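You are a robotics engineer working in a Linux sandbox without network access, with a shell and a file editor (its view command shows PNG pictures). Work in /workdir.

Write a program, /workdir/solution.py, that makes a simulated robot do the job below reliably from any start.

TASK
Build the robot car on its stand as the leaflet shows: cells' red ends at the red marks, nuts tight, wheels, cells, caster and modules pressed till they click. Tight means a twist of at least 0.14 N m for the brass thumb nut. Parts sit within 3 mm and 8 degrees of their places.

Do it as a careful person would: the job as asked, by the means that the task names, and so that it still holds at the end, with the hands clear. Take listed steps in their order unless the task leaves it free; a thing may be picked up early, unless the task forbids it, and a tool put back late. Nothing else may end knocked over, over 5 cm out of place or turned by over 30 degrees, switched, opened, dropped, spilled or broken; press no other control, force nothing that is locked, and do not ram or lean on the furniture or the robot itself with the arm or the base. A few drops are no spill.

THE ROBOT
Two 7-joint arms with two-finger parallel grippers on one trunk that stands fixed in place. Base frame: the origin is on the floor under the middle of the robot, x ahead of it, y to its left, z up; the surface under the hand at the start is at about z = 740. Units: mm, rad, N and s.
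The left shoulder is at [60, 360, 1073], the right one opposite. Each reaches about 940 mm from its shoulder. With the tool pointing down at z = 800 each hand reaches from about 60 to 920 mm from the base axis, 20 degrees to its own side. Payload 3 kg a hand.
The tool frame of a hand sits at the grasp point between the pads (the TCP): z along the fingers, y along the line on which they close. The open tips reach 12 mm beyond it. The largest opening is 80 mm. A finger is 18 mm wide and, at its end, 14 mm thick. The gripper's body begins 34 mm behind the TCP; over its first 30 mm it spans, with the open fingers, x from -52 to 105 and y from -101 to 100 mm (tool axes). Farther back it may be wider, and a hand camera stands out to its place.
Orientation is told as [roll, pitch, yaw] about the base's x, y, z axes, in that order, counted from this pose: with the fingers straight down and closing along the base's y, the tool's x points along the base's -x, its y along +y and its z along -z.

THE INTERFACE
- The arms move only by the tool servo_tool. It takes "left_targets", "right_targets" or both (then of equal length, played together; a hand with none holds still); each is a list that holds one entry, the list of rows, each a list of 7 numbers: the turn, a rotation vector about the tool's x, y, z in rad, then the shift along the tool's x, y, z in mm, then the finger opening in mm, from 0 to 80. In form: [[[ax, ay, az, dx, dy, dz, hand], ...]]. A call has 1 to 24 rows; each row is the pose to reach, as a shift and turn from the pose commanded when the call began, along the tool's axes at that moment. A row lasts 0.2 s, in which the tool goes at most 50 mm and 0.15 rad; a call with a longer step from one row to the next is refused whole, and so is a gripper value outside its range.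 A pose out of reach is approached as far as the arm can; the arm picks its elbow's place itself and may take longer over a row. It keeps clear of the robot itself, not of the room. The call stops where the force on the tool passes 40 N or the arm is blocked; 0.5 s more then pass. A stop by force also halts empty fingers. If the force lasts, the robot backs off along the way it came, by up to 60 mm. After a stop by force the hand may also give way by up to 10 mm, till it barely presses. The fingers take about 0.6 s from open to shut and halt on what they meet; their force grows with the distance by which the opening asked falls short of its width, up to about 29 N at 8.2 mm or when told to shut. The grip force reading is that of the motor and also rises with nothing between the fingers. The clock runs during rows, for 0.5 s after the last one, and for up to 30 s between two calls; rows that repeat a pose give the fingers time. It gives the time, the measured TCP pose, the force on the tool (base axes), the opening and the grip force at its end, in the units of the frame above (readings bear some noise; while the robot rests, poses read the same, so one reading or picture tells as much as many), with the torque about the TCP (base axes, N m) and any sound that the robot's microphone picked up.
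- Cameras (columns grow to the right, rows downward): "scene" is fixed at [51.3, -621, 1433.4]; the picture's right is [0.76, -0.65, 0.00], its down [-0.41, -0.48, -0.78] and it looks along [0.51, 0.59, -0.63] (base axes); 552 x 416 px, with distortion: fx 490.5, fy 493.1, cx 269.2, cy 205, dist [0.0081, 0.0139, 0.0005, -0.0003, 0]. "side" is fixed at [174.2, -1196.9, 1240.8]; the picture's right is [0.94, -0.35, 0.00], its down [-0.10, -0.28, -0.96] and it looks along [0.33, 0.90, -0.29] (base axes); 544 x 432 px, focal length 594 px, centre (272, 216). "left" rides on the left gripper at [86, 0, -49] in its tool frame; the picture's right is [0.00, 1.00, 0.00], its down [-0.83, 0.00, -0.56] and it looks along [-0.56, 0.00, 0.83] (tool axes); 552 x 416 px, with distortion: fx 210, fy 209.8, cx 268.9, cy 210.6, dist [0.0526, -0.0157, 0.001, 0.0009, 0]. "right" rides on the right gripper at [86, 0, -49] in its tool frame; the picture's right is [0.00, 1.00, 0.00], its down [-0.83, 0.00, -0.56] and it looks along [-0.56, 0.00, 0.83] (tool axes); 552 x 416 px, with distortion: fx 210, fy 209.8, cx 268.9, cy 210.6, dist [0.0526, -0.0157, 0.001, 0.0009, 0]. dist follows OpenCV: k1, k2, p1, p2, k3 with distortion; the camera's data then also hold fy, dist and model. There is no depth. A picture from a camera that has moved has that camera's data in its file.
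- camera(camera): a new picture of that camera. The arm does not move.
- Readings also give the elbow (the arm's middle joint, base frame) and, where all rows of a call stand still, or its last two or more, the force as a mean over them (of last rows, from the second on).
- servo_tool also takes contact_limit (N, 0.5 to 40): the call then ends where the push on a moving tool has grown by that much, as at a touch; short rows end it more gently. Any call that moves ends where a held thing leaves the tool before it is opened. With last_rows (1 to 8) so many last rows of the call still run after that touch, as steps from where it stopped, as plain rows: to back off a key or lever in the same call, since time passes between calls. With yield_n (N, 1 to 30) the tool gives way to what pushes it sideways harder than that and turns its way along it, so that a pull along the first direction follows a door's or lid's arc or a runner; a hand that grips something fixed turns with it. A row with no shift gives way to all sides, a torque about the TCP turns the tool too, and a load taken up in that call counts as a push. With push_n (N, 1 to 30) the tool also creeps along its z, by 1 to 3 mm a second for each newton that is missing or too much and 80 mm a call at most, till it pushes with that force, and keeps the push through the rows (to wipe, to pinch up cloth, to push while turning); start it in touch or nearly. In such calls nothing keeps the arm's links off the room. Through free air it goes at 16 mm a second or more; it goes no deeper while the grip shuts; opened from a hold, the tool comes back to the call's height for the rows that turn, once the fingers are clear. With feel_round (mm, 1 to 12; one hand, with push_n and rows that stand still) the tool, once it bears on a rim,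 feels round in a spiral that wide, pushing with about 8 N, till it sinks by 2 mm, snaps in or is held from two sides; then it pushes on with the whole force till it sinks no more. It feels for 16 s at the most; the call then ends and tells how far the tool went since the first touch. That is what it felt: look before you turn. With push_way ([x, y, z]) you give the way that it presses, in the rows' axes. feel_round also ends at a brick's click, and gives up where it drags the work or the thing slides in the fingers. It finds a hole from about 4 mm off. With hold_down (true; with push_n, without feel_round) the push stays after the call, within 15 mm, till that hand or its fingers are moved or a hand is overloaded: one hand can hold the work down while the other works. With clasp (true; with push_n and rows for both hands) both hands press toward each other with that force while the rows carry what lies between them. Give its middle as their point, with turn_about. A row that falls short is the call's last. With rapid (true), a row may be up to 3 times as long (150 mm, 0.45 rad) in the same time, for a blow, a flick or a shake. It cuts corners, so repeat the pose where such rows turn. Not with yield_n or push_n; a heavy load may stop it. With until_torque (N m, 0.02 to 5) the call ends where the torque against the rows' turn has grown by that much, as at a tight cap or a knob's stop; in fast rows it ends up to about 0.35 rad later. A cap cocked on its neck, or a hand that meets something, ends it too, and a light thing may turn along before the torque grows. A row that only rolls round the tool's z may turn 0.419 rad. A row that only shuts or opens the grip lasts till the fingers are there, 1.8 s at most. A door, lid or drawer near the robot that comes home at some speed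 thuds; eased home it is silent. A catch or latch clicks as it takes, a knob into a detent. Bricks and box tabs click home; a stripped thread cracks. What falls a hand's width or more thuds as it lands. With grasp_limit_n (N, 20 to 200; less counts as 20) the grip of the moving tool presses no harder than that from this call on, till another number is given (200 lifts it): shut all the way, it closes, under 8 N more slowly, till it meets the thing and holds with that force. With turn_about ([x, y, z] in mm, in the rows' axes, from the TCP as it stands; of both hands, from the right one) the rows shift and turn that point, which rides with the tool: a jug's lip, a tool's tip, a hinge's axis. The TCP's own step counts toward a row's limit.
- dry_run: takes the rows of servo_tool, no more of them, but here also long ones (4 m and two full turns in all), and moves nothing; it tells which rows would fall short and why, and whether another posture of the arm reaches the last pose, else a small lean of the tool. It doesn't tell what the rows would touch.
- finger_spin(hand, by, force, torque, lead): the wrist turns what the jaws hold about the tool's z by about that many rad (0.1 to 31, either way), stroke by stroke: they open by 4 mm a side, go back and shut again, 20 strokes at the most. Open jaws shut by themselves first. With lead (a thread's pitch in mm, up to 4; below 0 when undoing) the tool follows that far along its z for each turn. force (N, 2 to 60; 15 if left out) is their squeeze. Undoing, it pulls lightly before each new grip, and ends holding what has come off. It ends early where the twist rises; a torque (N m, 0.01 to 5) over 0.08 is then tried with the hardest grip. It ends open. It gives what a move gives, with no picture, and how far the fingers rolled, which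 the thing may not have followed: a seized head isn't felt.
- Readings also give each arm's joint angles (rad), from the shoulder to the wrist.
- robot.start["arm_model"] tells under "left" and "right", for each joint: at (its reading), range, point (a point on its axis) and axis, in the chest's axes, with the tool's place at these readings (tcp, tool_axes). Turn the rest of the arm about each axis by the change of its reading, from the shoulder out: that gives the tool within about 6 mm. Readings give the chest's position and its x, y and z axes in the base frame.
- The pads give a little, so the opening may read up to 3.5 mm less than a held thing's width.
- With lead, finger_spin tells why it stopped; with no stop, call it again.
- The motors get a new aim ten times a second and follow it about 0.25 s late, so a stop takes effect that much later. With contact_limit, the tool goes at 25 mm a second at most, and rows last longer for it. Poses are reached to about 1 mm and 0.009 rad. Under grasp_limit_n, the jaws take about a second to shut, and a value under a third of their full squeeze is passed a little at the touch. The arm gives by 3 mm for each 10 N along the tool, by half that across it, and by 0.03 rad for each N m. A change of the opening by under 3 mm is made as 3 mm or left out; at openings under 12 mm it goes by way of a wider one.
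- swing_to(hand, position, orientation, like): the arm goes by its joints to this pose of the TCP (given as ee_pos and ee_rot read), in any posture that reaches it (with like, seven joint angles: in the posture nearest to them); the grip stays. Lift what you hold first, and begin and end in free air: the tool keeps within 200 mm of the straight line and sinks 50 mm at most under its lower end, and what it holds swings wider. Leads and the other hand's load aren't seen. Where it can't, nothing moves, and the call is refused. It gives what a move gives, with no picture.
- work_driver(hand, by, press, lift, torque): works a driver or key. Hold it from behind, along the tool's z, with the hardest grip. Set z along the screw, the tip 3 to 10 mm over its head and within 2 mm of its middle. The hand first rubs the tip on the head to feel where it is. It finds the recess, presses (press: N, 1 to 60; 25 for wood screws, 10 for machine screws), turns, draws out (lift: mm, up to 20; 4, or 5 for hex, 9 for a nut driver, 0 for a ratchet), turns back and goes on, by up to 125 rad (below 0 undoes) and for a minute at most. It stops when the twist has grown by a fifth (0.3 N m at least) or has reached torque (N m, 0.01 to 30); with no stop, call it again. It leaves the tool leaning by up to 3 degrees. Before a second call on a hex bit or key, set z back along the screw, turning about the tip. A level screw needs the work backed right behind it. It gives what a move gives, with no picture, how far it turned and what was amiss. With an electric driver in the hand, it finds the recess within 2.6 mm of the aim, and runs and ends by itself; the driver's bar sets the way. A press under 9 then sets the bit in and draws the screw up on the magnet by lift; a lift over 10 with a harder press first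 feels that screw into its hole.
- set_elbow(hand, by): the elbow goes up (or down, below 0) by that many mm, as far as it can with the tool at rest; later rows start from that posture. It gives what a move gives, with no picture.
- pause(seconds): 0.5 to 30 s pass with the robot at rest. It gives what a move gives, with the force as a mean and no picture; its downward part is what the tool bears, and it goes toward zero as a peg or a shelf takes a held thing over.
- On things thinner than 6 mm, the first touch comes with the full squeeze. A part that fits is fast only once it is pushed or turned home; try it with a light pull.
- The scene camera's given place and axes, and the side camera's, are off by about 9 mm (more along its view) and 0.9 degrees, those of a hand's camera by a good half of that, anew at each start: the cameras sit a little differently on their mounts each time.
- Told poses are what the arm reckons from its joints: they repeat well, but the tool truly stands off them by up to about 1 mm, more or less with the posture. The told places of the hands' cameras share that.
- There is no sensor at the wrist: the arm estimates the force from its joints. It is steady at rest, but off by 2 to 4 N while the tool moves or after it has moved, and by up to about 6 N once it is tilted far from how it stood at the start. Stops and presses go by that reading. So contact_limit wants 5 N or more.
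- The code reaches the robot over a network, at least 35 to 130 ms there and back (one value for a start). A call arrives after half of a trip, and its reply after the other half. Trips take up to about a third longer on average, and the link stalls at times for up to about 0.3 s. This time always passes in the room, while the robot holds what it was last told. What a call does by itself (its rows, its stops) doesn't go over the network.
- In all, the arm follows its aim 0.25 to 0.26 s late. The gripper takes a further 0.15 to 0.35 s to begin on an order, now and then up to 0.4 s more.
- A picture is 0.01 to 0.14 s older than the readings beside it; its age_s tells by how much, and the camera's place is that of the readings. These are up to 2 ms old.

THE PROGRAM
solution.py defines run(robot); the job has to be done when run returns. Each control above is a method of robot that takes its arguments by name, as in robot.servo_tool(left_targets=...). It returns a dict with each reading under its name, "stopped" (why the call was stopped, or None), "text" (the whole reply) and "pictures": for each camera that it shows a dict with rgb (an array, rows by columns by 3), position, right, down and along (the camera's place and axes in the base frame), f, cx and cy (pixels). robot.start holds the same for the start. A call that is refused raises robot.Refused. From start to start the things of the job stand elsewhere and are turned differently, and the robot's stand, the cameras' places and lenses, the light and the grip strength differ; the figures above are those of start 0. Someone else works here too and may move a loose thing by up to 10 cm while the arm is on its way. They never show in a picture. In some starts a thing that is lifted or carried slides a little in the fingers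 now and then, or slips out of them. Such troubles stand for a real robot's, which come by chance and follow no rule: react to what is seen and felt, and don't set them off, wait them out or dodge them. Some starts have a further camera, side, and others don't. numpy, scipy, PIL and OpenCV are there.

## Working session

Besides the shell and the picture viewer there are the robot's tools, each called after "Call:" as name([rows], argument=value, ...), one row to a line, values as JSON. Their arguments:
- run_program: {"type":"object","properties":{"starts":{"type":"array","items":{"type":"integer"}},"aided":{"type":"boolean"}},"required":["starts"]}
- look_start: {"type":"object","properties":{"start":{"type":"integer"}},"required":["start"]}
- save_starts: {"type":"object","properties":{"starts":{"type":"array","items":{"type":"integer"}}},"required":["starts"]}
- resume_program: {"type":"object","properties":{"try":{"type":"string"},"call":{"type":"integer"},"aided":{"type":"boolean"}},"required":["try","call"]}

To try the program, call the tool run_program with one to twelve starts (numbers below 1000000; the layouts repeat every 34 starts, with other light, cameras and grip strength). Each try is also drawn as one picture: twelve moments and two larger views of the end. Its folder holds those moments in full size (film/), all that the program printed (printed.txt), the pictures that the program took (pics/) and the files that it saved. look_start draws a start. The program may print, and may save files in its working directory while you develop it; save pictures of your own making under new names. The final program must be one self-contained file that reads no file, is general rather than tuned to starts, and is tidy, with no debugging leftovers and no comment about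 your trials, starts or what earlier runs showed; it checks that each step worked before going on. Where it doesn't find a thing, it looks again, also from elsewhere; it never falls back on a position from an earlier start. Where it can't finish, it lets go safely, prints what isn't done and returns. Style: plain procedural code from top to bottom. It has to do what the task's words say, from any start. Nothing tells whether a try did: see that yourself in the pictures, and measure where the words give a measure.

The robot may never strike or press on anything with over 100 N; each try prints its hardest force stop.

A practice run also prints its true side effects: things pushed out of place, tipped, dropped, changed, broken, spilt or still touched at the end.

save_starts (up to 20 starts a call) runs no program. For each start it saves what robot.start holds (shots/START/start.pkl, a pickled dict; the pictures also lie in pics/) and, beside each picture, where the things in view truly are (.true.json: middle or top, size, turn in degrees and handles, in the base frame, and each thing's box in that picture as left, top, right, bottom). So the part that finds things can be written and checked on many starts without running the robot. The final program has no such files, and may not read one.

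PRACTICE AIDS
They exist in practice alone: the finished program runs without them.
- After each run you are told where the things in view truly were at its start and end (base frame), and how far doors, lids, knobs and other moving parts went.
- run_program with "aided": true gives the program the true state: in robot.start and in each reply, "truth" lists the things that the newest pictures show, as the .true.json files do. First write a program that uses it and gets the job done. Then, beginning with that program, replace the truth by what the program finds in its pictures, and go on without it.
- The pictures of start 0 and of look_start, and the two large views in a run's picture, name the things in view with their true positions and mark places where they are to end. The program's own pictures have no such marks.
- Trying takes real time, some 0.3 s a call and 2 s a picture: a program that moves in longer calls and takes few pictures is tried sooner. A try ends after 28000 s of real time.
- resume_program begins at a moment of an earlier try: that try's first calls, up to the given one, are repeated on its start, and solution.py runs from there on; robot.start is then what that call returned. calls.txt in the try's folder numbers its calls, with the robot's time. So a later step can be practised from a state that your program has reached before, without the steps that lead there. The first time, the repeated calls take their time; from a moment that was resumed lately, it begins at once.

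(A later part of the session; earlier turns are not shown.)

```bash
cd /workdir; cat src/f_plan.py
```

```text
# ---------------------------------------------------------------- choosing grips

# The grips in which a part is fitted: the line the pads close on, the part's width there, the height of the point between them,
# the places to choose from (along the part's x, and how low the fingertips go), and groups of leans of the tool.
UPRIGHT = [(0, 7, -7, 14, -14, 21, -21)]
GRIPS = {
    "caster": (X, 17.9, 11, [(0, 5.8)], [(0, 12, -12, 22, -22), (40, 36, 44), (-57, -53, -61)]),
    "cell": (Y, 17.8, 0, [(0, -3), (-11, -3), (11, -3), (-20, -3), (20, -3)], UPRIGHT),
    "motor": (Y, 19, 0, [(6, 4.5), (14, 4.5), (22, 4.5)], UPRIGHT),
    "wheel": (X, 57.7, 11, [(0, 1.8)], [(33, 30, 27), (90, 80, 70), (-90, -80, -70)]),
    "deck": (Y, 58, 0, [(-30, -3), (-30, 1.5), (-52, -3), (-78, -3), (-97, 0)], UPRIGHT),
    "nut": (X, 21.3, 10, [(0, 7.5)], UPRIGHT),
    "servo": (Y, 31, 25, [(0, 13.5)], UPRIGHT),
    "controller": (Y, 52.6, 10, [(-6, 7.2)], UPRIGHT),
    "radio": (X, 18, 20, [(0, 10)], UPRIGHT),
    "buzzer": (X, 13.6, 14, [(0, 8.5)], UPRIGHT),
    "lamp": (Y, 11.9, 15, [(0, 8.5)], UPRIGHT),
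    "driver": (Y, 21.7, 20, [(2.2, 12)], UPRIGHT),
    "sonar": (Y, 44.9, 20, [(2, 14)], UPRIGHT),
}
# Where it can be held to fetch it or turn it over: point, closing line, width.
HOLDS = {
    "caster": [((0, 0, 13), X, 17.9), ((0, 0, 1.5), X, 27.8), ((0, 0, -10), X, 18.7), ((0, 0, -1), Z, 35.3)],
    "cell": [((0, 0, 0), Y, 17.8), ((-22, 0, 0), Y, 17.8), ((22, 0, 0), Y, 17.8), ((0, 0, 0), X, 64.6)],
    "motor": [((8, 0, 0), Y, 19), ((8, 0, 0), Z, 22), ((0, 0, 0), X, 63.8), ((-14, 0, 0), Y, 17.8)],
    "wheel": [((0, 0, 10), X, 57.7), ((0, 22, 9.6), Z, 19.6)],
    "deck": [((-30, 0, 4), Y, 58), ((-70, 0, 4), Y, 58), ((49, 0, 4), Y, 58)],
    "nut": [((0, 0, 10), X, 21.3), ((0, 0, 7), Z, 14)],
    "servo": [((0, 0, 17), Y, 31), ((0, 0, 14), X, 12), ((0, 0, 17), Z, 33.9)],
    "controller": [((-6, 0, 10), Y, 52.6), ((0, 0, 6), X, 66.6)],
    "radio": [((0, 0, 18), X, 18), ((0, 0, 17), Y, 6.3), ((0, 0, 16.4), Z, 32.8)],
    "buzzer": [((0, 0, 14), X, 13.6), ((0, 0, 14), Y, 13.6), ((0, 0, 9.5), Z, 19)],
    "lamp": [((-2.7, 0, 14.5), X, 17.3), ((0, 0, 14.5), Y, 11.9), ((0, 0, 10.5), Z, 20.9)],
    "driver": [((2.2, 0, 20), Y, 21.7), ((0, 0, 10), Y, 51.6), ((0, 0, 10), X, 48), ((2.2, 0, 23), X, 19.8)],
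    "sonar": [((2, 0, 20), Y, 44.9), ((2, 0, 14.5), Z, 28.9), ((-1.5, 0, 20), X, 13.6)],
}
HOMES = {"caster": spin(X, 66), "wheel": spin(X, 90)}
HOLD_LEANS = (0, 10, -10, 20, -20, 27, -30, 30, 32, -40, -46, -49, -51)
RISE = 60


def hand_pose(point, closing, up, lean):
    """A tool pose with its pads on a point. It comes from above and leans about the closing line, camera down for a lean over 0."""
    down = closing * (up @ closing) - up
    down = down / length(down)
    return frame(point, np.c_[np.cross(closing, down), closing, down]) @ spin(Y, -lean) @ shift(z=-3.4)


def way_off(tool):
    """The steepest way along which the open fingers come off a part."""
    up = Z - tool[2, 1] * tool[:3, 1]
    return up / length(up)


def pads_hold(kind, grip, width):
    """Whether both pads meet a part in this grip."""
    x, y, z = carry(inverse(grip), SKINS[kind]).T
    between = y[(np.abs(x) < 9) & (z > -6) & (z < 11.5)]
    return len(between) > 0 and np.ptp(between) > 0.8 * width


def opening_for(kind, width, skew=0):
    """How far the fingers stand open as they come down round a part."""
    return min(80, width + (13 if kind == "caster" else 8) + skew // 3)


def lowest_tip(tool, up, opening):
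    return (carry(tool, tip_corners(opening)) @ up).min()


def twins(kind, pose, rolls=(0,)):
    """The poses in which a part looks the same. Those of a round part offer a level grip, or one rolled by so many degrees."""
    if kind not in ROUND:
        return [pose @ spin(Z, turn) for turn in range(0, 360, SYMMETRY.get(kind, 360))]
    axis, closing, up = ROUND[kind], GRIPS[kind][0], pose[2, :3]
    if abs(up @ axis) > 0.9:
        return [pose @ spin(axis, turn) for turn in range(0, 360, 15)]
    level = np.degrees(np.arctan2(-up @ closing, up @ np.cross(axis, closing)))
    poses = [pose @ spin(axis, level + half + roll) for roll in rolls for half in (0, 180)]
    return [pose for pose in poses if kind != "cell" or pose[2, 2] > 0]


def floor_at(world, kind, place):
    """The height of what a part at this place would rest on."""
    if kind == "deck" and "board" not in world:
        return TABLE + 18
    on_board = "board" in world and depth_in(placed(world["board"]["pose"], MODELS["board"][0]), np.r_[place[:2], TABLE + 3]) < 0
    return TABLE + (0 if not on_board else 18 if kind == "deck" else 6)


def ranked_poses(world, arm, tools, openings, cloud, extra=0.0, back=None, rise=RISE):
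    """Goes through the tool poses that can be reached with room to spare, the cheap ones first: (cost, index, the posture above)."""
    tools = np.array(tools).reshape(-1, 4, 4)
    openings, extra = (np.broadcast_to(values, len(tools)) for values in (openings, extra))
    for pose in world["shunned"]:
        extra = extra + 6 * ((np.linalg.norm(tools[:, :3, 3] - pose[:3, 3], axis=1) < 12) & ((tools * pose)[:, :3, :3].sum((1, 2)) > 2.99))
    least = extra + 4 * ramp(wrist_reach(arm, tools), 740, LONGEST)
    queue = [k for k in np.flatnonzero(wrist_reach(arm, tools) < LONGEST) if table_gaps(tools[k:k + 1], openings[k]) >= 1]
    queue.sort(key=lambda k: least[k])
    ready = []
    while queue or ready:
        batch = {}
        while queue and len(batch) < 10 and not (ready and ready[0][0] < least[queue[0]] + 1):
            k = queue.pop(0)
            gap = np.inf
            for way in [0 * Z, 25 * Z] + [15 * way_off(tools[k])] * int(abs(tools[k, 2, 1]) > 0.15) if back is None else [0 * Z, back, back + 25 * Z]:
                gap = min(gap, hand_gap(world, frame(way) @ tools[k], openings[k], cloud)) if gap >= 1 else gap
            if gap >= 1:
                batch[k] = extra[k] + 6 * ramp(gap, 4, 1) + ramp(gap, 15, 4)
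        if batch:
            found = zip(batch, *postures(world, arm, tools[list(batch)], cloud, rise))
            ready = sorted(ready + [(batch[k] + cost, k, joints) for k, cost, joints in found if cost < np.inf], key=lambda option: option[0])
        elif ready:
            yield ready.pop(0)


def best_pose(*arguments, **options):
    return next(ranked_poses(*arguments, **options), (np.inf, None, None))


def seat_of(step):
    return step["host"]["pose"] @ step["seat"]


def cloud_without(world, thing):
    return cloud_of([other for other in world["things"] if other is not thing and other["state"] not in ("held", "lost")])


def car_cloud(world):
    return cloud_of([thing for thing in world["things"] if thing["state"] == "fitted"])


def on_car(world, thing):
    """Whether a part lies on the car or against it."""
    return bool(cKDTree(car_cloud(world)).query(cloud_of([thing])[1::3], distance_upper_bound=5)[0].min() < 4)


def fitting_grips(step):
    """The tool poses, in the part's axes, by which it can be put into its seat; each with its cost."""
    closing, width, height, places, leans = GRIPS[step["kind"]]
    up = (-step["way"] @ seat_of(step)[:3, :3]).round()
    signs = (1,) if step["kind"] in ROUND and step["kind"] != "cell" else (1, -1)
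    for (k, (x, level)), group, sign in itertools.product(enumerate(places), leans, signs):
        for lean in group:
            grip = hand_pose((x, 0, height), sign * closing, up, lean)
            yield frame(up * (level - lowest_tip(grip, up, width))) @ grip, 0.25 * abs(lean - group[0]) + k


def seat_options(world, step, arm, grip, cloud):
    """The best way for a hand to stand at the seat: (cost, the seat's twin in its host's axes, posture)."""
    kind = step["kind"]
    seats = twins(kind, seat_of(step), step.get("rolls", (0,)))
    tools = [frame(-step["way"] * step["short"]) @ twin @ grip for twin in seats]
    back = -step["way"] * (step["depth"] + 10) if step["way"][2] == 0 else None
    cost, k, joints = best_pose(world, arm, tools, GRIPS[kind][1] + 4, cloud, 6 * np.abs([tool[2, 1] for tool in tools]), back)
    return cost, None if k is None else inverse(step["host"]["pose"]) @ seats[k], joints


def plan_fitting(world, thing, step):
    """The best way to take a part from where it lies straight to its seat, or None."""
    kind, best = thing["kind"], {"cost": np.inf}
    cloud, without, width = cloud_without(world, None), cloud_without(world, thing), GRIPS[thing["kind"]][1]
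    poses = twins(kind, thing["pose"]) if kind in ROUND else [thing["pose"]]
    options = [(pose, grip, cost + 30 * abs((pose @ grip)[2, 1])) for grip, cost in fitting_grips(step) for pose in poses]
    for arm in world["arms"].values():
        tried = set()
        for take, k, above in ranked_poses(world, arm, [pose @ grip for pose, grip, _ in options], opening_for(kind, width), cloud,
                                           np.array([cost for _, _, cost in options])):
            pose, grip, _ = options[k]
            if take >= best["cost"] - 1:
                break
            if id(grip) not in tried:
                tried.add(id(grip))
                put, seat, over = seat_options(world, step, arm, grip, without)
                if take + put < best["cost"]:
                    best = {"cost": take + put, "arm": arm, "pose": pose, "grip": grip, "width": width, "askew": False,
                            "opening": opening_for(kind, width), "above": above, "seat": seat, "over": over}
    return best if "arm" in best else None


def free_spots(world, thing):
    """Clear places on the robot's side of the car, with the cost of each. A part that has been moved about goes to a new one."""
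    car, moves = world["car"]["pose"][:2, 3], thing["spots"]
    grid = np.array([(x, y) for x in np.arange(max(400, car[0] - 340), car[0] - 100, 15) for y in np.arange(-420, 421, 15)])
    room = cKDTree(cloud_without(world, thing)[::4, :2]).query(grid)[0] - radius_of(thing["kind"])
    costs = 12 * ramp(room, 110, 25) + 8 * ramp(np.linalg.norm(grid - car + (40, 0), axis=1), 220, 160)
    costs += np.abs(grid - (470, np.clip(thing["pose"][1, 3], -80, 80))).sum(1) / 50 + 6 * ramp(np.abs(grid[:, 1]), 200, 400)
    costs += sum(8 * ramp(np.linalg.norm(grid - spot, axis=1), 150, 50) for spot in moves) * (len(moves) > 1)
    spots = []
    for k in np.argsort(costs):
        if len(spots) < 6 and room[k] > 25 and all(length(grid[k] - other) > 60 for other, _ in spots):
            spots.append((grid[k], costs[k] - costs.min()))
    return spots


def standing_goal(kind, rest, grip, opening):
    """A pose on the table near to a way of resting, in which a hand with this grip clears the table; and how far it is tipped."""
    rests = [twin for twin in twins(kind, rest)[:4] if abs((twin @ grip)[2, 1]) < 0.35 and (twin @ grip)[2, 2] < 0]
    for tilt, twin in itertools.product((0, 3, -3, 6, -6, 9, -9, 12, -12), rests):
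        goal = resting(kind, spin((twin @ grip)[:3, 1], tilt) @ twin, (0, 0), 0, TABLE)
        if table_gaps((shift(z=0.5) @ goal @ grip)[None], opening)[0] >= 1.2:
            return goal, abs(tilt)
    return None, None


def spot_options(world, arm, grip, opening, goal, spots, cloud):
    """The best spot and heading at which to put a part down: (cost, its pose there, posture)."""
    goals = [shift(*spot) @ spin(Z, yaw) @ goal for spot, _ in spots for yaw in range(0, 360, 30)]
    cost, k, over = best_pose(world, arm, [shift(z=0.6) @ place @ grip for place in goals], opening, cloud, np.repeat([cost for _, cost in spots], 12))
    return cost, None if k is None else goals[k], over


def holding_grips(world, thing, rest):
    """The ways to take hold of a part so that it can be put down to rest in a given way.

    With no way given it is put down as it lay, and then the hand may also come askew.
    """
    kind, heights = thing["kind"], cloud_of([thing])[1:, 2]
    levels = [floor_at(world, kind, middle_at(thing)) + 1.5, heights.min() + 1.5, heights.min() + 0.35 * np.ptp(heights)]
    levels += [heights.max() - 6] * on_car(world, thing)
    upright = kind in ROUND and abs(thing["pose"][2, :3] @ ROUND[kind]) > 0.9
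    skews = [(0, 0)] if rest is not None else list(itertools.product((0,) if upright else (0, 12, -12, 24, -24, 36, -36), (0, 8, -8, 15, -15)))
    for pose in twins(kind, thing["pose"]) if kind in ROUND else [thing["pose"]]:
        for (k, (point, closing, width)), sign, (yaw, roll) in itertools.product(enumerate(HOLDS[kind]), (1,) if upright else (1, -1), skews):
            line, opening = sign * pose[:3, :3] @ closing, opening_for(kind, width, abs(yaw) + abs(roll))
            if abs(line[2]) > 0.75 or abs(roll) * width > 400 or abs(yaw) * width > 1300:
                continue
            line = (spin(Z, yaw) @ spin(np.cross(line, Z), roll))[:3, :3] @ line
            for lean in HOLD_LEANS:
                tool = hand_pose(carry(pose, point), line, Z, lean)
                for higher, lift in enumerate(np.unique(np.maximum(0, levels - lowest_tip(tool, Z, opening)).round())):
                    grip = inverse(pose) @ shift(z=lift) @ tool
                    if higher and not pads_hold(kind, grip, width):
                        break
                    goal, tilt = (resting(kind, pose, (0, 0), 0, TABLE), 0) if rest is None else standing_goal(kind, rest, grip, opening)
                    if goal is not None:
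                        yield {"cost": 0.04 * abs(lean) + 0.5 * tilt + 0.2 * abs(yaw) + 0.4 * abs(roll) + 0.7 * k + 3 * higher + 6 * abs(line[2]),
                               "pose": pose, "grip": grip, "width": width, "opening": opening, "askew": bool(yaw or roll), "goal": goal}


def plan_setting(world, thing, rest):
    """The best way to put a part down on a free spot so that it rests in a given way, or None."""
    options, best = list(holding_grips(world, thing, rest)), {"cost": np.inf}
    cloud, without, spots = cloud_without(world, None), cloud_without(world, thing), free_spots(world, thing)
    tools = [option["pose"] @ option["grip"] for option in options]
    openings, costs = (np.array([option[key] for option in options]) for key in ("opening", "cost"))
    for arm in world["arms"].values():
        for take, k, above in itertools.islice(ranked_poses(world, arm, tools, openings, cloud, costs), 6):
            if take >= best["cost"] - 2:
                break
            put, goal, over = spot_options(world, arm, options[k]["grip"], openings[k], options[k]["goal"], spots, without)
            if take + put < best["cost"]:
                best = dict(options[k], cost=take + put, arm=arm, above=above, goal=goal, over=over)
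    return best if "arm" in best else None


def better_rests(thing):
    """The ways of resting that leave a part no farther from the one it is fitted from, the nearest first."""
    kind, home = thing["kind"], thing.get("home", thing["pose"] if thing["kind"] == "motor" else HOMES.get(thing["kind"], LEVEL))
    rests = [rest for rest, _, _ in KINDS[kind][1] if tilt_between(kind, rest, home) < tilt_between(kind, thing["pose"], home) + 12]
    return sorted(rests, key=lambda rest: tilt_between(kind, rest, home) + 0.1 * tilt_between(kind, rest, thing["pose"]))


def plan_fetch(world, thing):
    """To a free spot, and turned toward its way of being fitted as far as that can be done with ease."""
    best = None
    for rest in better_rests(thing) + [None]:
        setting = plan_setting(world, thing, rest)
        if setting and (not best or setting["cost"] < best["cost"] - 8):
            best = setting
        if best and best["cost"] < 14:
            break
    return best


def plan_move(world, thing, step):
    """Straight to the seat if that can be done with ease, else to a free spot first."""
    if on_car(world, thing):
        return plan_fetch(world, thing) or plan_fitting(world, thing, step)
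    fitting = plan_fitting(world, thing, step)
    if fitting and fitting["cost"] < 16 + 8 * len(thing["spots"]):
        return fitting
    setting = plan_fetch(world, thing)
    return setting if setting and (not fitting or setting["cost"] < fitting["cost"] - 4) else fitting


def either_hand(world, tools, opening, cloud, costs, back=None):
    """The best of some tool poses, for whichever hand suits it: (arm, posture above, tool pose)."""
    options = [(*best_pose(world, arm, tools, opening, cloud, costs + 2 * is_parked(arm), back), arm) for arm in world["arms"].values()]
    cost, k, above, arm = min(options, key=lambda option: option[0])
    if cost == np.inf:
        raise Setback("no hand can get there")
    return arm, above, tools[k]


def plan_press(world, thing, step):
    """The best way to set the shut fingertips on the middle of a part that lies in its seat."""
    way, points = step["way"], carry(seat_of(step), SKINS[thing["kind"]])
    middle = carry(seat_of(step), middle_of(MODELS[thing["kind"]]))
    near = points[np.linalg.norm(np.cross(points - middle, way), axis=1) < 9.5]
    spot = middle + way * ((near - middle) @ way).min()
    tools = []
    for closing, lean in itertools.product((X, Y, -X, -Y), (0, 8, -8, 16, -16, 24, -24, 50, -50, 60, -60)):
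        tool = hand_pose(np.zeros(3), closing, Z, lean)
        tip = carry(tool, (0, 0, 12.3))
        if tool[:3, 2] @ way > 0.7:
            tools.append(frame(spot - tip - way * ((carry(tool, tip_corners(0)) - tip) @ way).max()) @ tool)
    costs = np.array([0.2 * np.degrees(np.arccos(min(1, tool[:3, 2] @ way))) + 2 * abs(tool[0, 1]) for tool in tools])
    return either_hand(world, tools, 0, cloud_without(world, thing), costs, -20 * way)


def way_out(world, thing):
    """The shortest level shift that takes a part on the table out from under the car."""
    points, car = cloud_of([thing])[1::2], car_cloud(world)
    above = cKDTree(car[car[:, 2] > TABLE + 8, :2])
    shifts = [far * spin(Z, turn)[:3, 0] for far in (0, 4, 8, 13, 20, 30) for turn in range(0, 360, 90)] * int(points[:, 2].min() < TABLE + 3)
    return next((move for move in shifts if above.query(points[:, :2] + move[:2], distance_upper_bound=4)[0].min() > 3.5), 0 * Z)


def in_the_way(world, step):
    """The loose things that lie where a part has to pass on its way into its seat."""
    seats = [frame(-step["way"] * back) @ seat_of(step) for back in (0, step["depth"] + 5)]
    swept = cKDTree(np.concatenate([carry(seat, SKINS[step["kind"]]) for seat in seats]))
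    return [thing for thing in world["things"] if thing["state"] == "loose" and swept.query(cloud_of([thing]))[0].min() < 2.5]


def shut_in_later(world, steps):
    """The loose parts that could not be reached any more once the car has grown, or that lie in the way of others."""
    future, parts, early = dict(world, things=list(world["things"])), {"chassis": world["car"]}, []
    for step in steps:
        step = dict(step, host=parts[step["host"]])
        early += in_the_way(future, step)
        thing = next_part(future, step)
        if thing and length(middle_at(thing) - middle_at(world["car"])) < 230 and step["host"] is not world["car"]:
            plan = plan_move(future, thing, step)
            if plan is None or plan["cost"] > 15 or plan["askew"] or way_out(future, thing).any():
                early.append(thing)
        parts[step["name"]] = {"kind": step["kind"], "pose": seat_of(step), "state": "fitted"}
        future["things"] = [other for other in future["things"] + [parts[step["name"]]] if other is not thing and all(other is not e for e in early)]
    return early


def next_part(world, step):
    """Of the parts that would do for a step, the nearest; for a motor, the one that lies the right way up."""
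    seat = seat_of(step)
    parts = [thing for thing in world["things"] if thing["kind"] == step["kind"] and thing["state"] == "loose"]
    return min(parts, default=None, key=lambda thing: length(middle_at(thing) - seat[:3, 3])
               + 10 * (thing["kind"] == "motor") * tilt_between("motor", thing["pose"], seat))
```

```bash
cd /workdir; cat src/g_move.py src/h_track.py
```

```text
# ---------------------------------------------------------------- moving and looking

class Setback(Exception):
    """Something did not go as planned, and the step has to be taken up anew."""


class Surprise(Setback):
    """A setback that is not the plan's fault: a part has moved, or lies otherwise than thought."""


class Failure(Exception):
    """The job can't be carried on."""


def note(world, reply):
    """Takes in the robot's readings, the clicks that it heard, and the loss of a part from the fingers."""
    world["clicks"] += sum(line.count("snap") + line.count("click") for line in reply["text"].splitlines() if line.startswith("heard"))
    for side, arm in world["arms"].items():
        turn = Rotation.from_euler("xyz", reply[side + "_ee_rot"]).as_matrix() @ DOWN
        arm.update(tool=frame(reply[side + "_ee_pos"], turn), joints=np.array(reply[side + "_joint angles"]),
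                   opening=reply[side + "_finger_gap"], force=np.array(reply[side + "_force"]))
    for arm in world["arms"].values():
        thing = arm["load"]
        if thing and arm["opening"] < thing["plan"]["width"] - 5:
            arm["load"] = None
            thing.update(pose=arm["tool"] @ thing["in hand"], state="lost", sure=False)
            raise Surprise("it slipped out of the fingers")
    return reply


def order(world, control, **arguments):
    try:
        return note(world, getattr(world["robot"], control)(**arguments))
    except world["robot"].Refused as refusal:
        raise Setback(f"the robot refused: {refusal}") from None


def play(world, arm, rows, **options):
    rows = [[float(value) for value in row] for row in rows]
    return order(world, "servo_tool", **{arm["side"] + "_targets": [rows]}, **options)


def glide(world, arm, goal, pace=35, **options):
    """Moves the tool along a straight line, by so many mm a row. Tells whether it was stopped by a touch."""
    while True:
        move = inverse(arm["tool"]) @ goal
        whole = np.r_[turn_of(move), move[:3, 3]]
        count = int(max(length(whole[3:]) / pace, length(whole[:3]) / 0.12)) + 1
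        rows = [[*(whole * min(k, count) / count), arm["order"]] for k in range(1, min(count + 2, 25))]
        reply = play(world, arm, rows, **options)
        if reply["stopped"] and not options:
            raise Setback("the hand was stopped on its way")
        if count < 24 or reply["stopped"]:
            return bool(reply["stopped"])


def settle(world, arm, goal):
    """Glides to a pose, and once or twice more while the tool stands off it."""
    for _ in range(3):
        glide(world, arm, goal, pace=20)
        move = inverse(arm["tool"]) @ goal
        if length(move[:3, 3]) < 0.45 and length(turn_of(move)) < 0.008:
            break


def has_room(world, arm, tool, opening, cloud):
    """Whether the hand can stand in a pose near by, with neither it nor the arm touching anything."""
    joints = solve_joints(arm, tool[None], arm["joints"][None])[0]
    gaps = hand_gap(world, tool, opening, cloud), table_gaps(tool[None], opening)[0], arm_gaps(world, arm, joints, cloud)[0]
    return min(gaps) > 0 and wrist_reach(arm, tool[None])[0] < LONGEST + 1


def lift(world, arm, height, pace=20):
    glide(world, arm, shift(z=height) @ arm["tool"], pace)


def set_fingers(world, arm, opening):
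    opening = min(opening, 80.0)
    if opening != arm["order"] or opening > arm["opening"] + 2:
        arm["order"] = opening
        play(world, arm, [[0, 0, 0, 0, 0, 0, opening]] * 3)


def stages(arm, start, end):
    """Splits a swing till the tool keeps near the straight line in each part."""
    places = chain(arm, np.linspace(start, end, 9))[0][:, :3, 3]
    astray = np.linalg.norm(places - np.linspace(places[0], places[-1], 9), axis=1).max()
    if astray < 130 and places[:, 2].min() > min(places[0, 2], places[-1, 2]) - 30:
        return [end]
    return stages(arm, start, (start + end) / 2) + stages(arm, (start + end) / 2, end)


def swing_by(world, arm, joints):
    """One swing by the joints. Tells whether the robot took it on."""
    tool = chain(arm, joints[None])[0][0]
    orientation = Rotation.from_matrix(tool[:3, :3] @ DOWN).as_euler("xyz")
    try:
        reply = world["robot"].swing_to(hand=arm["side"], position=tool[:3, 3].tolist(), orientation=orientation.tolist(), like=joints.tolist())
    except world["robot"].Refused:
        return False
    if note(world, reply)["stopped"]:
        raise Setback("the arm was stopped on its way")
    return True


def swing(world, arm, joints):
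    """Takes the arm to a posture, clear of everything; the other arm makes room first."""
    other = other_arm(world, arm)
    if joints is not arm["parked"] and not is_parked(other):
        swing(world, other, other["parked"])
    for _ in range(6):
        way = route(world, arm, joints, cloud_without(world, None))
        if way is None:
            break
        postures_on_way = [stage for start, end in zip([arm["joints"]] + way, way) for stage in stages(arm, start, end)]
        refused = next((stage for stage in postures_on_way if not swing_by(world, arm, stage)), None)
        if refused is None:
            return order(world, "pause", seconds=0.5)
        if any(glide(world, arm, tool, contact_limit=20) for tool in chain(arm, np.linspace(arm["joints"], refused, 9)[1:4])[0]):
            break
    raise Setback("no clear way for the arm")


def picture_from(world, arm):
    return world["robot"].camera(camera=arm["side"])["pictures"][arm["side"]]


def look(world, arm):
    """A view from the hand's camera. What the hand holds counts as part of the hand."""
    view = dict(view_of(picture_from(world, arm), arm["tool"], arm["mount"], arm["opening"]), tool=arm["tool"])
    if arm["load"]:
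        view["hand"].append((MODELS[arm["load"]["kind"]], inverse(arm["mount"]) @ arm["load"]["in hand"]))
    return view


def two_views(world, arm, point):
    """A view of a point and, if there is room to step aside, a second one, so that its distance can be told."""
    views = [look(world, arm)]
    cloud = cloud_without(world, None)
    tools = np.array([shift(80 * np.cos(angle), 80 * np.sin(angle), 10) @ arm["tool"] for angle in np.arange(12) * np.pi / 6])
    joints, reached = solve_joints(arm, tools, np.tile(arm["joints"], (len(tools), 1)))
    rays = np.array([carry(inverse(tool @ arm["mount"]), point) for tool in [arm["tool"], *tools]])
    ranges = np.linalg.norm(rays, axis=1)
    angles = np.arccos(rays[1:] @ rays[0] / ranges[1:] / ranges[0])
    shown = (rays[1:, 1] < 0.05 * rays[1:, 2]) & (rays[1:, 1] > -0.75 * rays[1:, 2])
    for k in np.argsort(-angles / ranges[1:] * np.where(shown, 1, 0.1)):
        if reached[k] and arm_gaps(world, arm, joints[k:k + 1], cloud)[0] > 10 and np.abs(joints[k] - arm["joints"]).max() < 0.55:
            if all(hand_gap(world, tool, arm["opening"], cloud, load_of(arm)) > 10 for tool in np.linspace(tools[k], arm["tool"], 7, endpoint=False)):
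                home = arm["tool"]
                glide(world, arm, tools[k])
                views.append(look(world, arm))
                glide(world, arm, home)
                break
    return views


def look_at(world, point, distance, cost_of):
    """Two views of a point from about this distance, by whichever hand gets there most easily; none if neither can.

    cost_of tells how bad it is to look in a given direction.
    """
    cloud, tools, options = cloud_without(world, None), [], []
    for yaw, pitch in itertools.product(range(0, 360, 30), (10, 25, -30)):
        tool = spin(Z, yaw) @ spin(Y, pitch) @ frame(turn=DOWN)
        tool = frame(point - carry(tool @ DESIGN_MOUNT, (0, -0.2 * distance, distance))) @ tool
        raised = (shift(z=height) @ tool for height in (0, 12, 24, 36))
        tools += itertools.islice((tool for tool in raised if min(hand_gap(world, tool, opening, cloud) for opening in (40, 80)) > 10), 1)
    for arm in world["arms"].values():
        turns = np.array([length(turn_of(inverse(arm["tool"]) @ tool)) + cost_of((tool @ DESIGN_MOUNT)[:3, 2]) for tool in tools])
        options.append((*best_pose(world, arm, tools, 80, cloud, turns + 2 * is_parked(arm), rise=0), arm))
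    cost, _, joints, arm = min(options, key=lambda option: option[0])
    if cost == np.inf or route(world, arm, joints, cloud) is None:
        return []
    set_fingers(world, arm, 80)
    swing(world, arm, joints)
    return two_views(world, arm, point)


# ---------------------------------------------------------------- keeping track of the things

COUNTS = {kind: 2 if kind in ("motor", "wheel", "cell", "lamp", "nut") else 1 for kind in KINDS}
STATIONS = [("right", 450, -130, 960, 0, 0), ("right", 450, -420, 960, 0, 0), ("right", 740, -420, 960, 0, 0),
            ("right", 700, -130, 980, 0, 10), ("right", 580, 0, 980, 0, 10),
            ("left", 450, 280, 960, 0, 0), ("left", 700, 260, 980, 0, 10), ("left", 640, 250, 960, 70, 10), ("left", 500, 250, 960, 90, 10)]


def middle_at(thing):
    return carry(thing["pose"], middle_of(MODELS[thing["kind"]]))


def drawn(things):
    return [(MODELS[thing["kind"]], thing["pose"]) for thing in things if thing["kind"] != "board" and thing["state"] not in ("held", "lost")]


def neighbours(world, thing):
    """The other things that may hide a thing or touch its outline."""
    return drawn([other for other in world["things"] if other is not thing and length(middle_at(other) - middle_at(thing)) < 250])


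def on_table(world, place):
    if "car" not in world:
        return 450 < place[0] < 900 and abs(place[1]) < 300
    x, y, _ = carry(inverse(world["car"]["pose"]), place)
    return room_gaps(world, np.r_[place[:2], TABLE + 10][None])[0] > -5 and place[0] > 250 and y > -600 and (abs(y) > 53 or abs(x + 24) > 88)


def nearest_rest(kind, pose):
    return min((rest for rest, _, _ in KINDS[kind][1]), key=lambda rest: tilt_between(kind, rest, pose))


def may_lean(thing):
    """Whether a part's tilt has to be measured, because its way of resting does not tell it."""
    return thing["kind"] in ASKEW or tilt_between(thing["kind"], nearest_rest(thing["kind"], thing["pose"]), thing["pose"]) > 2


def settled(world, kind, pose):
    """A found pose, set to the way of resting that it is close to."""
    rest, middle = nearest_rest(kind, pose), carry(pose, middle_of(MODELS[kind]))
    floor = floor_at(world, kind, middle)
    if kind == "chassis":
        return frame(pose[:3, 3]) @ spin(Z, heading(pose[:2, 0]))
    tilt, lowest = tilt_between(kind, rest, pose), carry(pose, SKINS[kind])[:, 2].min()
    sunk = lowest < TABLE - 2 and tilt < 20 and kind not in ASKEW
    if not sunk and (tilt > max(7, 170 / radius_of(kind)) or abs(lowest - floor) > 3):
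        return pose
    up = rest[2, :3]
    if kind in ROUND:
        axis = ROUND[kind]
        up = (up @ axis) * axis + length(np.cross(up, axis)) * np.cross(axis, np.cross(pose[2, :3], axis)) / length(np.cross(pose[2, :3], axis))
    pose = frame(turn=np.cross(pose[:3, :3] @ up, Z)) @ pose
    return resting(kind, pose, middle, 0, floor)


def find(world, kind, views, allowed, thing=None):
    """Looks for a part outside what the other known things cover. Gives how clearly the views show one, and its pose."""
    frees = [clear_of(view, drawn([other for other in world["things"] if other is not thing])) for view in views]
    quality, pose = search(kind, views, frees, allowed, functools.partial(floor_at, world), thing and thing["pose"])
    log("find", kind, quality)
    return quality, None if pose is None else settled(world, kind, pose)


def enter(world, kind, pose, state):
    """Adds a thing to what is known."""
    world["things"].append({"kind": kind, "pose": pose, "state": state, "sure": True, "spots": [], "tries": 0, "vain hunts": 0,
                            "setbacks": 0, "clicks": np.inf, "tight": False})
    return world["things"][-1]


def note_board(world, deck):
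    """The wooden board lies under the deck where that is first found."""
    if "board" not in world:
        world["board"] = enter(world, "board", deck, "fixed")


def take_stock(world, views):
    """Finds the chassis, the leaflet and then the parts, as far as the views show them."""
    for kind, count in COUNTS.items():
        for _ in range(count):
            quality, pose = find(world, kind, views, functools.partial(on_table, world))
            if kind == "chassis":
                if quality < 0.55:
                    return
                world["car"], world["seated"] = enter(world, kind, pose, "fitted"), [pose]
                world["leaflet"] = find_leaflet(views, [clear_of(view, drawn(world["things"])) for view in views], pose)
            elif quality < 0.55:
                enter(world, kind, world["car"]["pose"] @ shift(-20, 300 if kind in ("deck", "cell", "caster") else -300), "lost")
            else:
                enter(world, kind, pose, "loose")
                if kind == "deck":
                    note_board(world, pose)


def survey(world, higher):
    """Looks the table over with both hands' cameras, and learns from the same pictures how these sit on the hands."""
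    shots = {side: [] for side in world["arms"]}
    for side, x, y, z, yaw, pitch in STATIONS:
        arm = world["arms"][side]
        tool = shift(x, y, z + higher) @ spin(Z, yaw) @ spin(Y, pitch) @ frame(turn=DOWN)
        swing(world, arm, postures(world, arm, tool[None], cloud_of([]), 0)[1][0])
        shots[side].append((picture_from(world, arm), arm["tool"]))
    views = []
    for side, arm in world["arms"].items():
        arm["mount"] = mount_from([picture for picture, _ in shots[side]], arm["opening"])[0]
        views += [view_of(picture, tool, arm["mount"], arm["opening"]) for picture, tool in shots[side]]
    take_stock(world, views)


def spot_again(world, thing, views, radius):
    """Looks for a loose part within a radius of where it was. It counts as lost if it isn't there."""
    kind, last, middle = thing["kind"], thing["pose"], middle_at(thing)
    finds = [] if on_car(world, thing) else [find(world, kind, views, lambda place: length((place - middle)[:2]) < radius, thing)]
    if best_of(finds)[0] < 0.6:
        finds.append(judge_near(kind, [last], views, neighbours(world, thing)))
        log("near", finds[-1][0])
    quality, pose = best_of(finds)
    if quality < 0.5:
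        thing.update(state="lost", sure=False)
        return False
    if kind == "lamp":
        pose = min((pose @ turn for turn in LAMP_TURNS), key=lambda pose: angle_between(kind, pose, last))
    thing.update(pose=pose, state="loose", sure=thing["sure"] and gap_between(kind, pose, last) < 10)
    return True


def make_sure(world, thing):
    """Looks closely at a part if there is doubt how it lies. Only its bulb tells a lamp's ends and sides apart, so that has to show."""
    kind, views = thing["kind"], []
    for _ in range(0 if thing["sure"] and kind != "lamp" else 3):
        axes = thing["pose"][:3, :3] * (kind == "lamp")
        views = look_at(world, middle_at(thing), 110 + radius_of(kind), lambda way: 15 * abs(way @ axes[:, 2]) + 4 * max(0, -way @ axes[:, 0])
                        + 5 * sum(ramp(way @ view["camera"][:3, 2], 0.8, 1) for view in views) + 5 * way[2]) + views
        if not views:
            break
        if not spot_again(world, thing, views[:2], 40):
            raise Surprise("it is not where it was")
        if kind != "lamp":
            break
        pose = refine(world, thing, views, (2, 2, 0.6, 1, 1, 4))[0]
        bulbs = np.array([np.mean([bulb_shown(view, pose @ turn, neighbours(world, thing)) for view in views]) for turn in LAMP_TURNS])
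        thing["pose"] = pose @ LAMP_TURNS[bulbs.argmax()]
        log("closely", bulbs * 10)
        show(views, thing, [])
        if bulbs.max() > 0.1 + 1.5 * max(0, np.sort(bulbs)[-2]):
            break
    thing["sure"] = True


def fallen(world, thing):
    """The pose of a part that has dropped straight down from where it was last."""
    others = neighbours(world, thing)
    drops = (shift(z=-drop) @ thing["pose"] for drop in range(0, 400, 3))
    return shift(z=4) @ next(pose for pose in drops if buried(thing["kind"], pose, others) > 0)


def look_for_change(world, thing):
    """Looks at the car again from where its seat was measured, for a part that has fallen onto it."""
    arm, joints, earlier, seat = thing["seen before"]
    set_fingers(world, arm, 80)
    swing(world, arm, joints)
    views = []
    for before in earlier:
        if has_room(world, arm, before["tool"], 80, cloud_without(world, None)):
            settle(world, arm, before["tool"])
            views.append(look(world, arm))
            views[-1]["changed"] = changes(views[-1], before)
    found = search_among(thing["kind"], views, drawn(world["things"]), thing["pose"], [seat, fallen(world, thing)])
    log("change", found[0], found[1])
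    show(views + earlier, {"kind": thing["kind"], "pose": found[1]}, [])
    return found


def hunt(world, thing):
    """Goes over the car and the table from close by, outward from where a part was last seen, till it shows."""
    kind, last, car = thing["kind"], middle_at(thing), world["car"]["pose"][:3, 3]
    best = look_for_change(world, thing) if "seen before" in thing and length((last - car)[:2]) < 220 else (0.0, None)
    table = [car + (x, y, -PLATE) for x in (-250, -70, 110) for y in range(-480, 481, 192)]
    stations = [(place, -Z) for place in [np.r_[last[:2], TABLE]] + sorted(table, key=lambda place: length(place - last))]
    stations[7:7] = [(car + (-24, 0, 0) - 50 * way, way) for way in (X, Y, -Y, -X)]
    for k, (place, way) in enumerate(stations):
        if best[0] > 0.68:
            break
        views = look_at(world, place, 200, lambda direction: 12 * (1 - direction @ way))
        if views:
            best = best_of([best, find(world, kind, views, functools.partial(on_table, world), thing)])
            if best[0] < 0.68 and (way[2] == 0 or k < 3) and length((last - car)[:2]) < 300:
                quality, pose = search_among(kind, views, drawn(world["things"]), thing["pose"], [])
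                log("among", quality)
                best = best_of([best, (quality - 0.12, pose)])
            show(views, {"kind": kind, "pose": shift(*place) if best[1] is None else best[1]}, [])
    thing["vain hunts"] = (thing["vain hunts"] + 1) * (best[0] <= 0.68)
    if best[0] < 0.5 or thing["vain hunts"] > 2:
        raise Failure(f"the {kind} can't be found")
    thing.update(pose=settled(world, kind, best[1]), state="loose", sure=False)
    if kind == "deck":
        note_board(world, thing["pose"])


def refine(world, thing, views, slack, sigmas=(1.5, 1.2, 1, 1)):
    """A thing's pose, fitted closely to the views, and how well it agrees with them."""
    ground = carry(thing["pose"], SKINS[thing["kind"]])[:, 2].min()
    return fit(MODELS[thing["kind"]], thing["pose"], views, slack, sigmas, neighbours(world, thing), ground=ground)


def is_gone(world, thing, view):
    """Whether a view shows that a thing is not where it is thought to be."""
    kind, pose, others = thing["kind"], thing["pose"], neighbours(world, thing)
    log("there", rating(kind, pose, [view], others), in_sight(view, kind, pose, others))
    return in_sight(view, kind, pose, others) > 0.7 and rating(kind, pose, [view], others) < 0.23


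def move_car(world, change):
    for thing in world["things"]:
        if thing["state"] == "fitted":
            thing["pose"] = change @ thing["pose"]


def locate_host(world, host, views):
    """Measures where the car, which has some play on its stand, and the part that takes the next one are, as the working hand sees them."""
    base = world["done"].get("deck", world["car"])
    level = frame((*base["pose"][:2, 3], TABLE + PLATE + POST * (base["kind"] == "deck"))) @ spin(Z, heading(base["pose"][:2, 0]))
    model, others = MODELS[base["kind"]], neighbours(world, base)
    pose, agreement = fit(model, base["pose"], views, (3, 3, 0.5, 0.06, 0.06, 1.5), (2, 1.5, 1.2, 1, 1), others, prior=level, ground=TABLE)
    leaning, better = fit(model, pose, views, (4, 4, 3, 3, 3, 3), (2.5, 2, 1.5, 1.2, 1, 1), others, ground=TABLE)
    if length(leaning[:2, 2]) > 0.02 and leaning[2, 3] > level[2, 3] + 0.7 and better > agreement + 0.03:
        log("ASKEW", better, np.degrees(leaning[:2, 2]))
        pose = leaning
    log("base", agreement, inverse(base["pose"]) @ pose, pose[:3, 3])
    move_car(world, pose @ inverse(base["pose"]))
    world["seated"] += [world["car"]["pose"]] * (pose is not leaning)
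    if host is not base:
        host["pose"] = refine(world, host, views, (0.3, 0.3, 0.3, 0.4, 0.4, 0.4))[0]


def in_hand(arm, view, pose, slack=(2, 0.7, 2, 0.7, 6, 0.7), sigmas=(2.5, 2, 1.5, 1.2, 1, 1)):
    """The held part fitted to a view: its pose in the hand and how well it agrees."""
    kind = arm["load"]["kind"]
    seen, agreement = fit(MODELS[kind], pose, [dict(view, camera=arm["mount"], hand=view["hand"][:1])], slack, sigmas)
    return same_twin(kind, seen, pose), agreement


def locate_load(arm, view):
    """Measures how the held part sits in the hand.

    One camera tells distance poorly, but with the same error each time, so slides are told against a picture taken at the grip.
    """
    load = arm["load"]
    seen, agreement = in_hand(arm, view, load["in hand"] @ inverse(load["gripped"]) @ load["first seen"])
    if agreement < load["first agreement"] - 0.1:
        slides = [shift(x, 0, z) @ spin(Y, turn) for x, z, turn in itertools.product((0, 3, -3), (0, 3, 6), (0, 10, -10))]
        seen, agreement = max((in_hand(arm, view, slide @ load["first seen"]) for slide in slides), key=lambda found: found[1])
    if agreement > load["first agreement"] + 0.2:
        load["first seen"] = load["gripped"]
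    then, now = (project(view["lens"], carry(inverse(arm["mount"]) @ pose, SKINS[load["kind"]][::5])) for pose in (load["first seen"], seen))
    pixels = np.linalg.norm(now - then, axis=1).mean()
    start = seen @ inverse(load["first seen"]) @ load["gripped"] if pixels > 2 else load["gripped"]
    load["in hand"] = in_hand(arm, view, start, (0.15, 0.7, 0.5, 0.7, 1.5, 0.7), (1.2, 1, 1))[0]
    log("load", agreement, "px", pixels, rel(load["kind"], seen, load["first seen"]), "tight", rel(load["kind"], load["in hand"], load["gripped"]))
```

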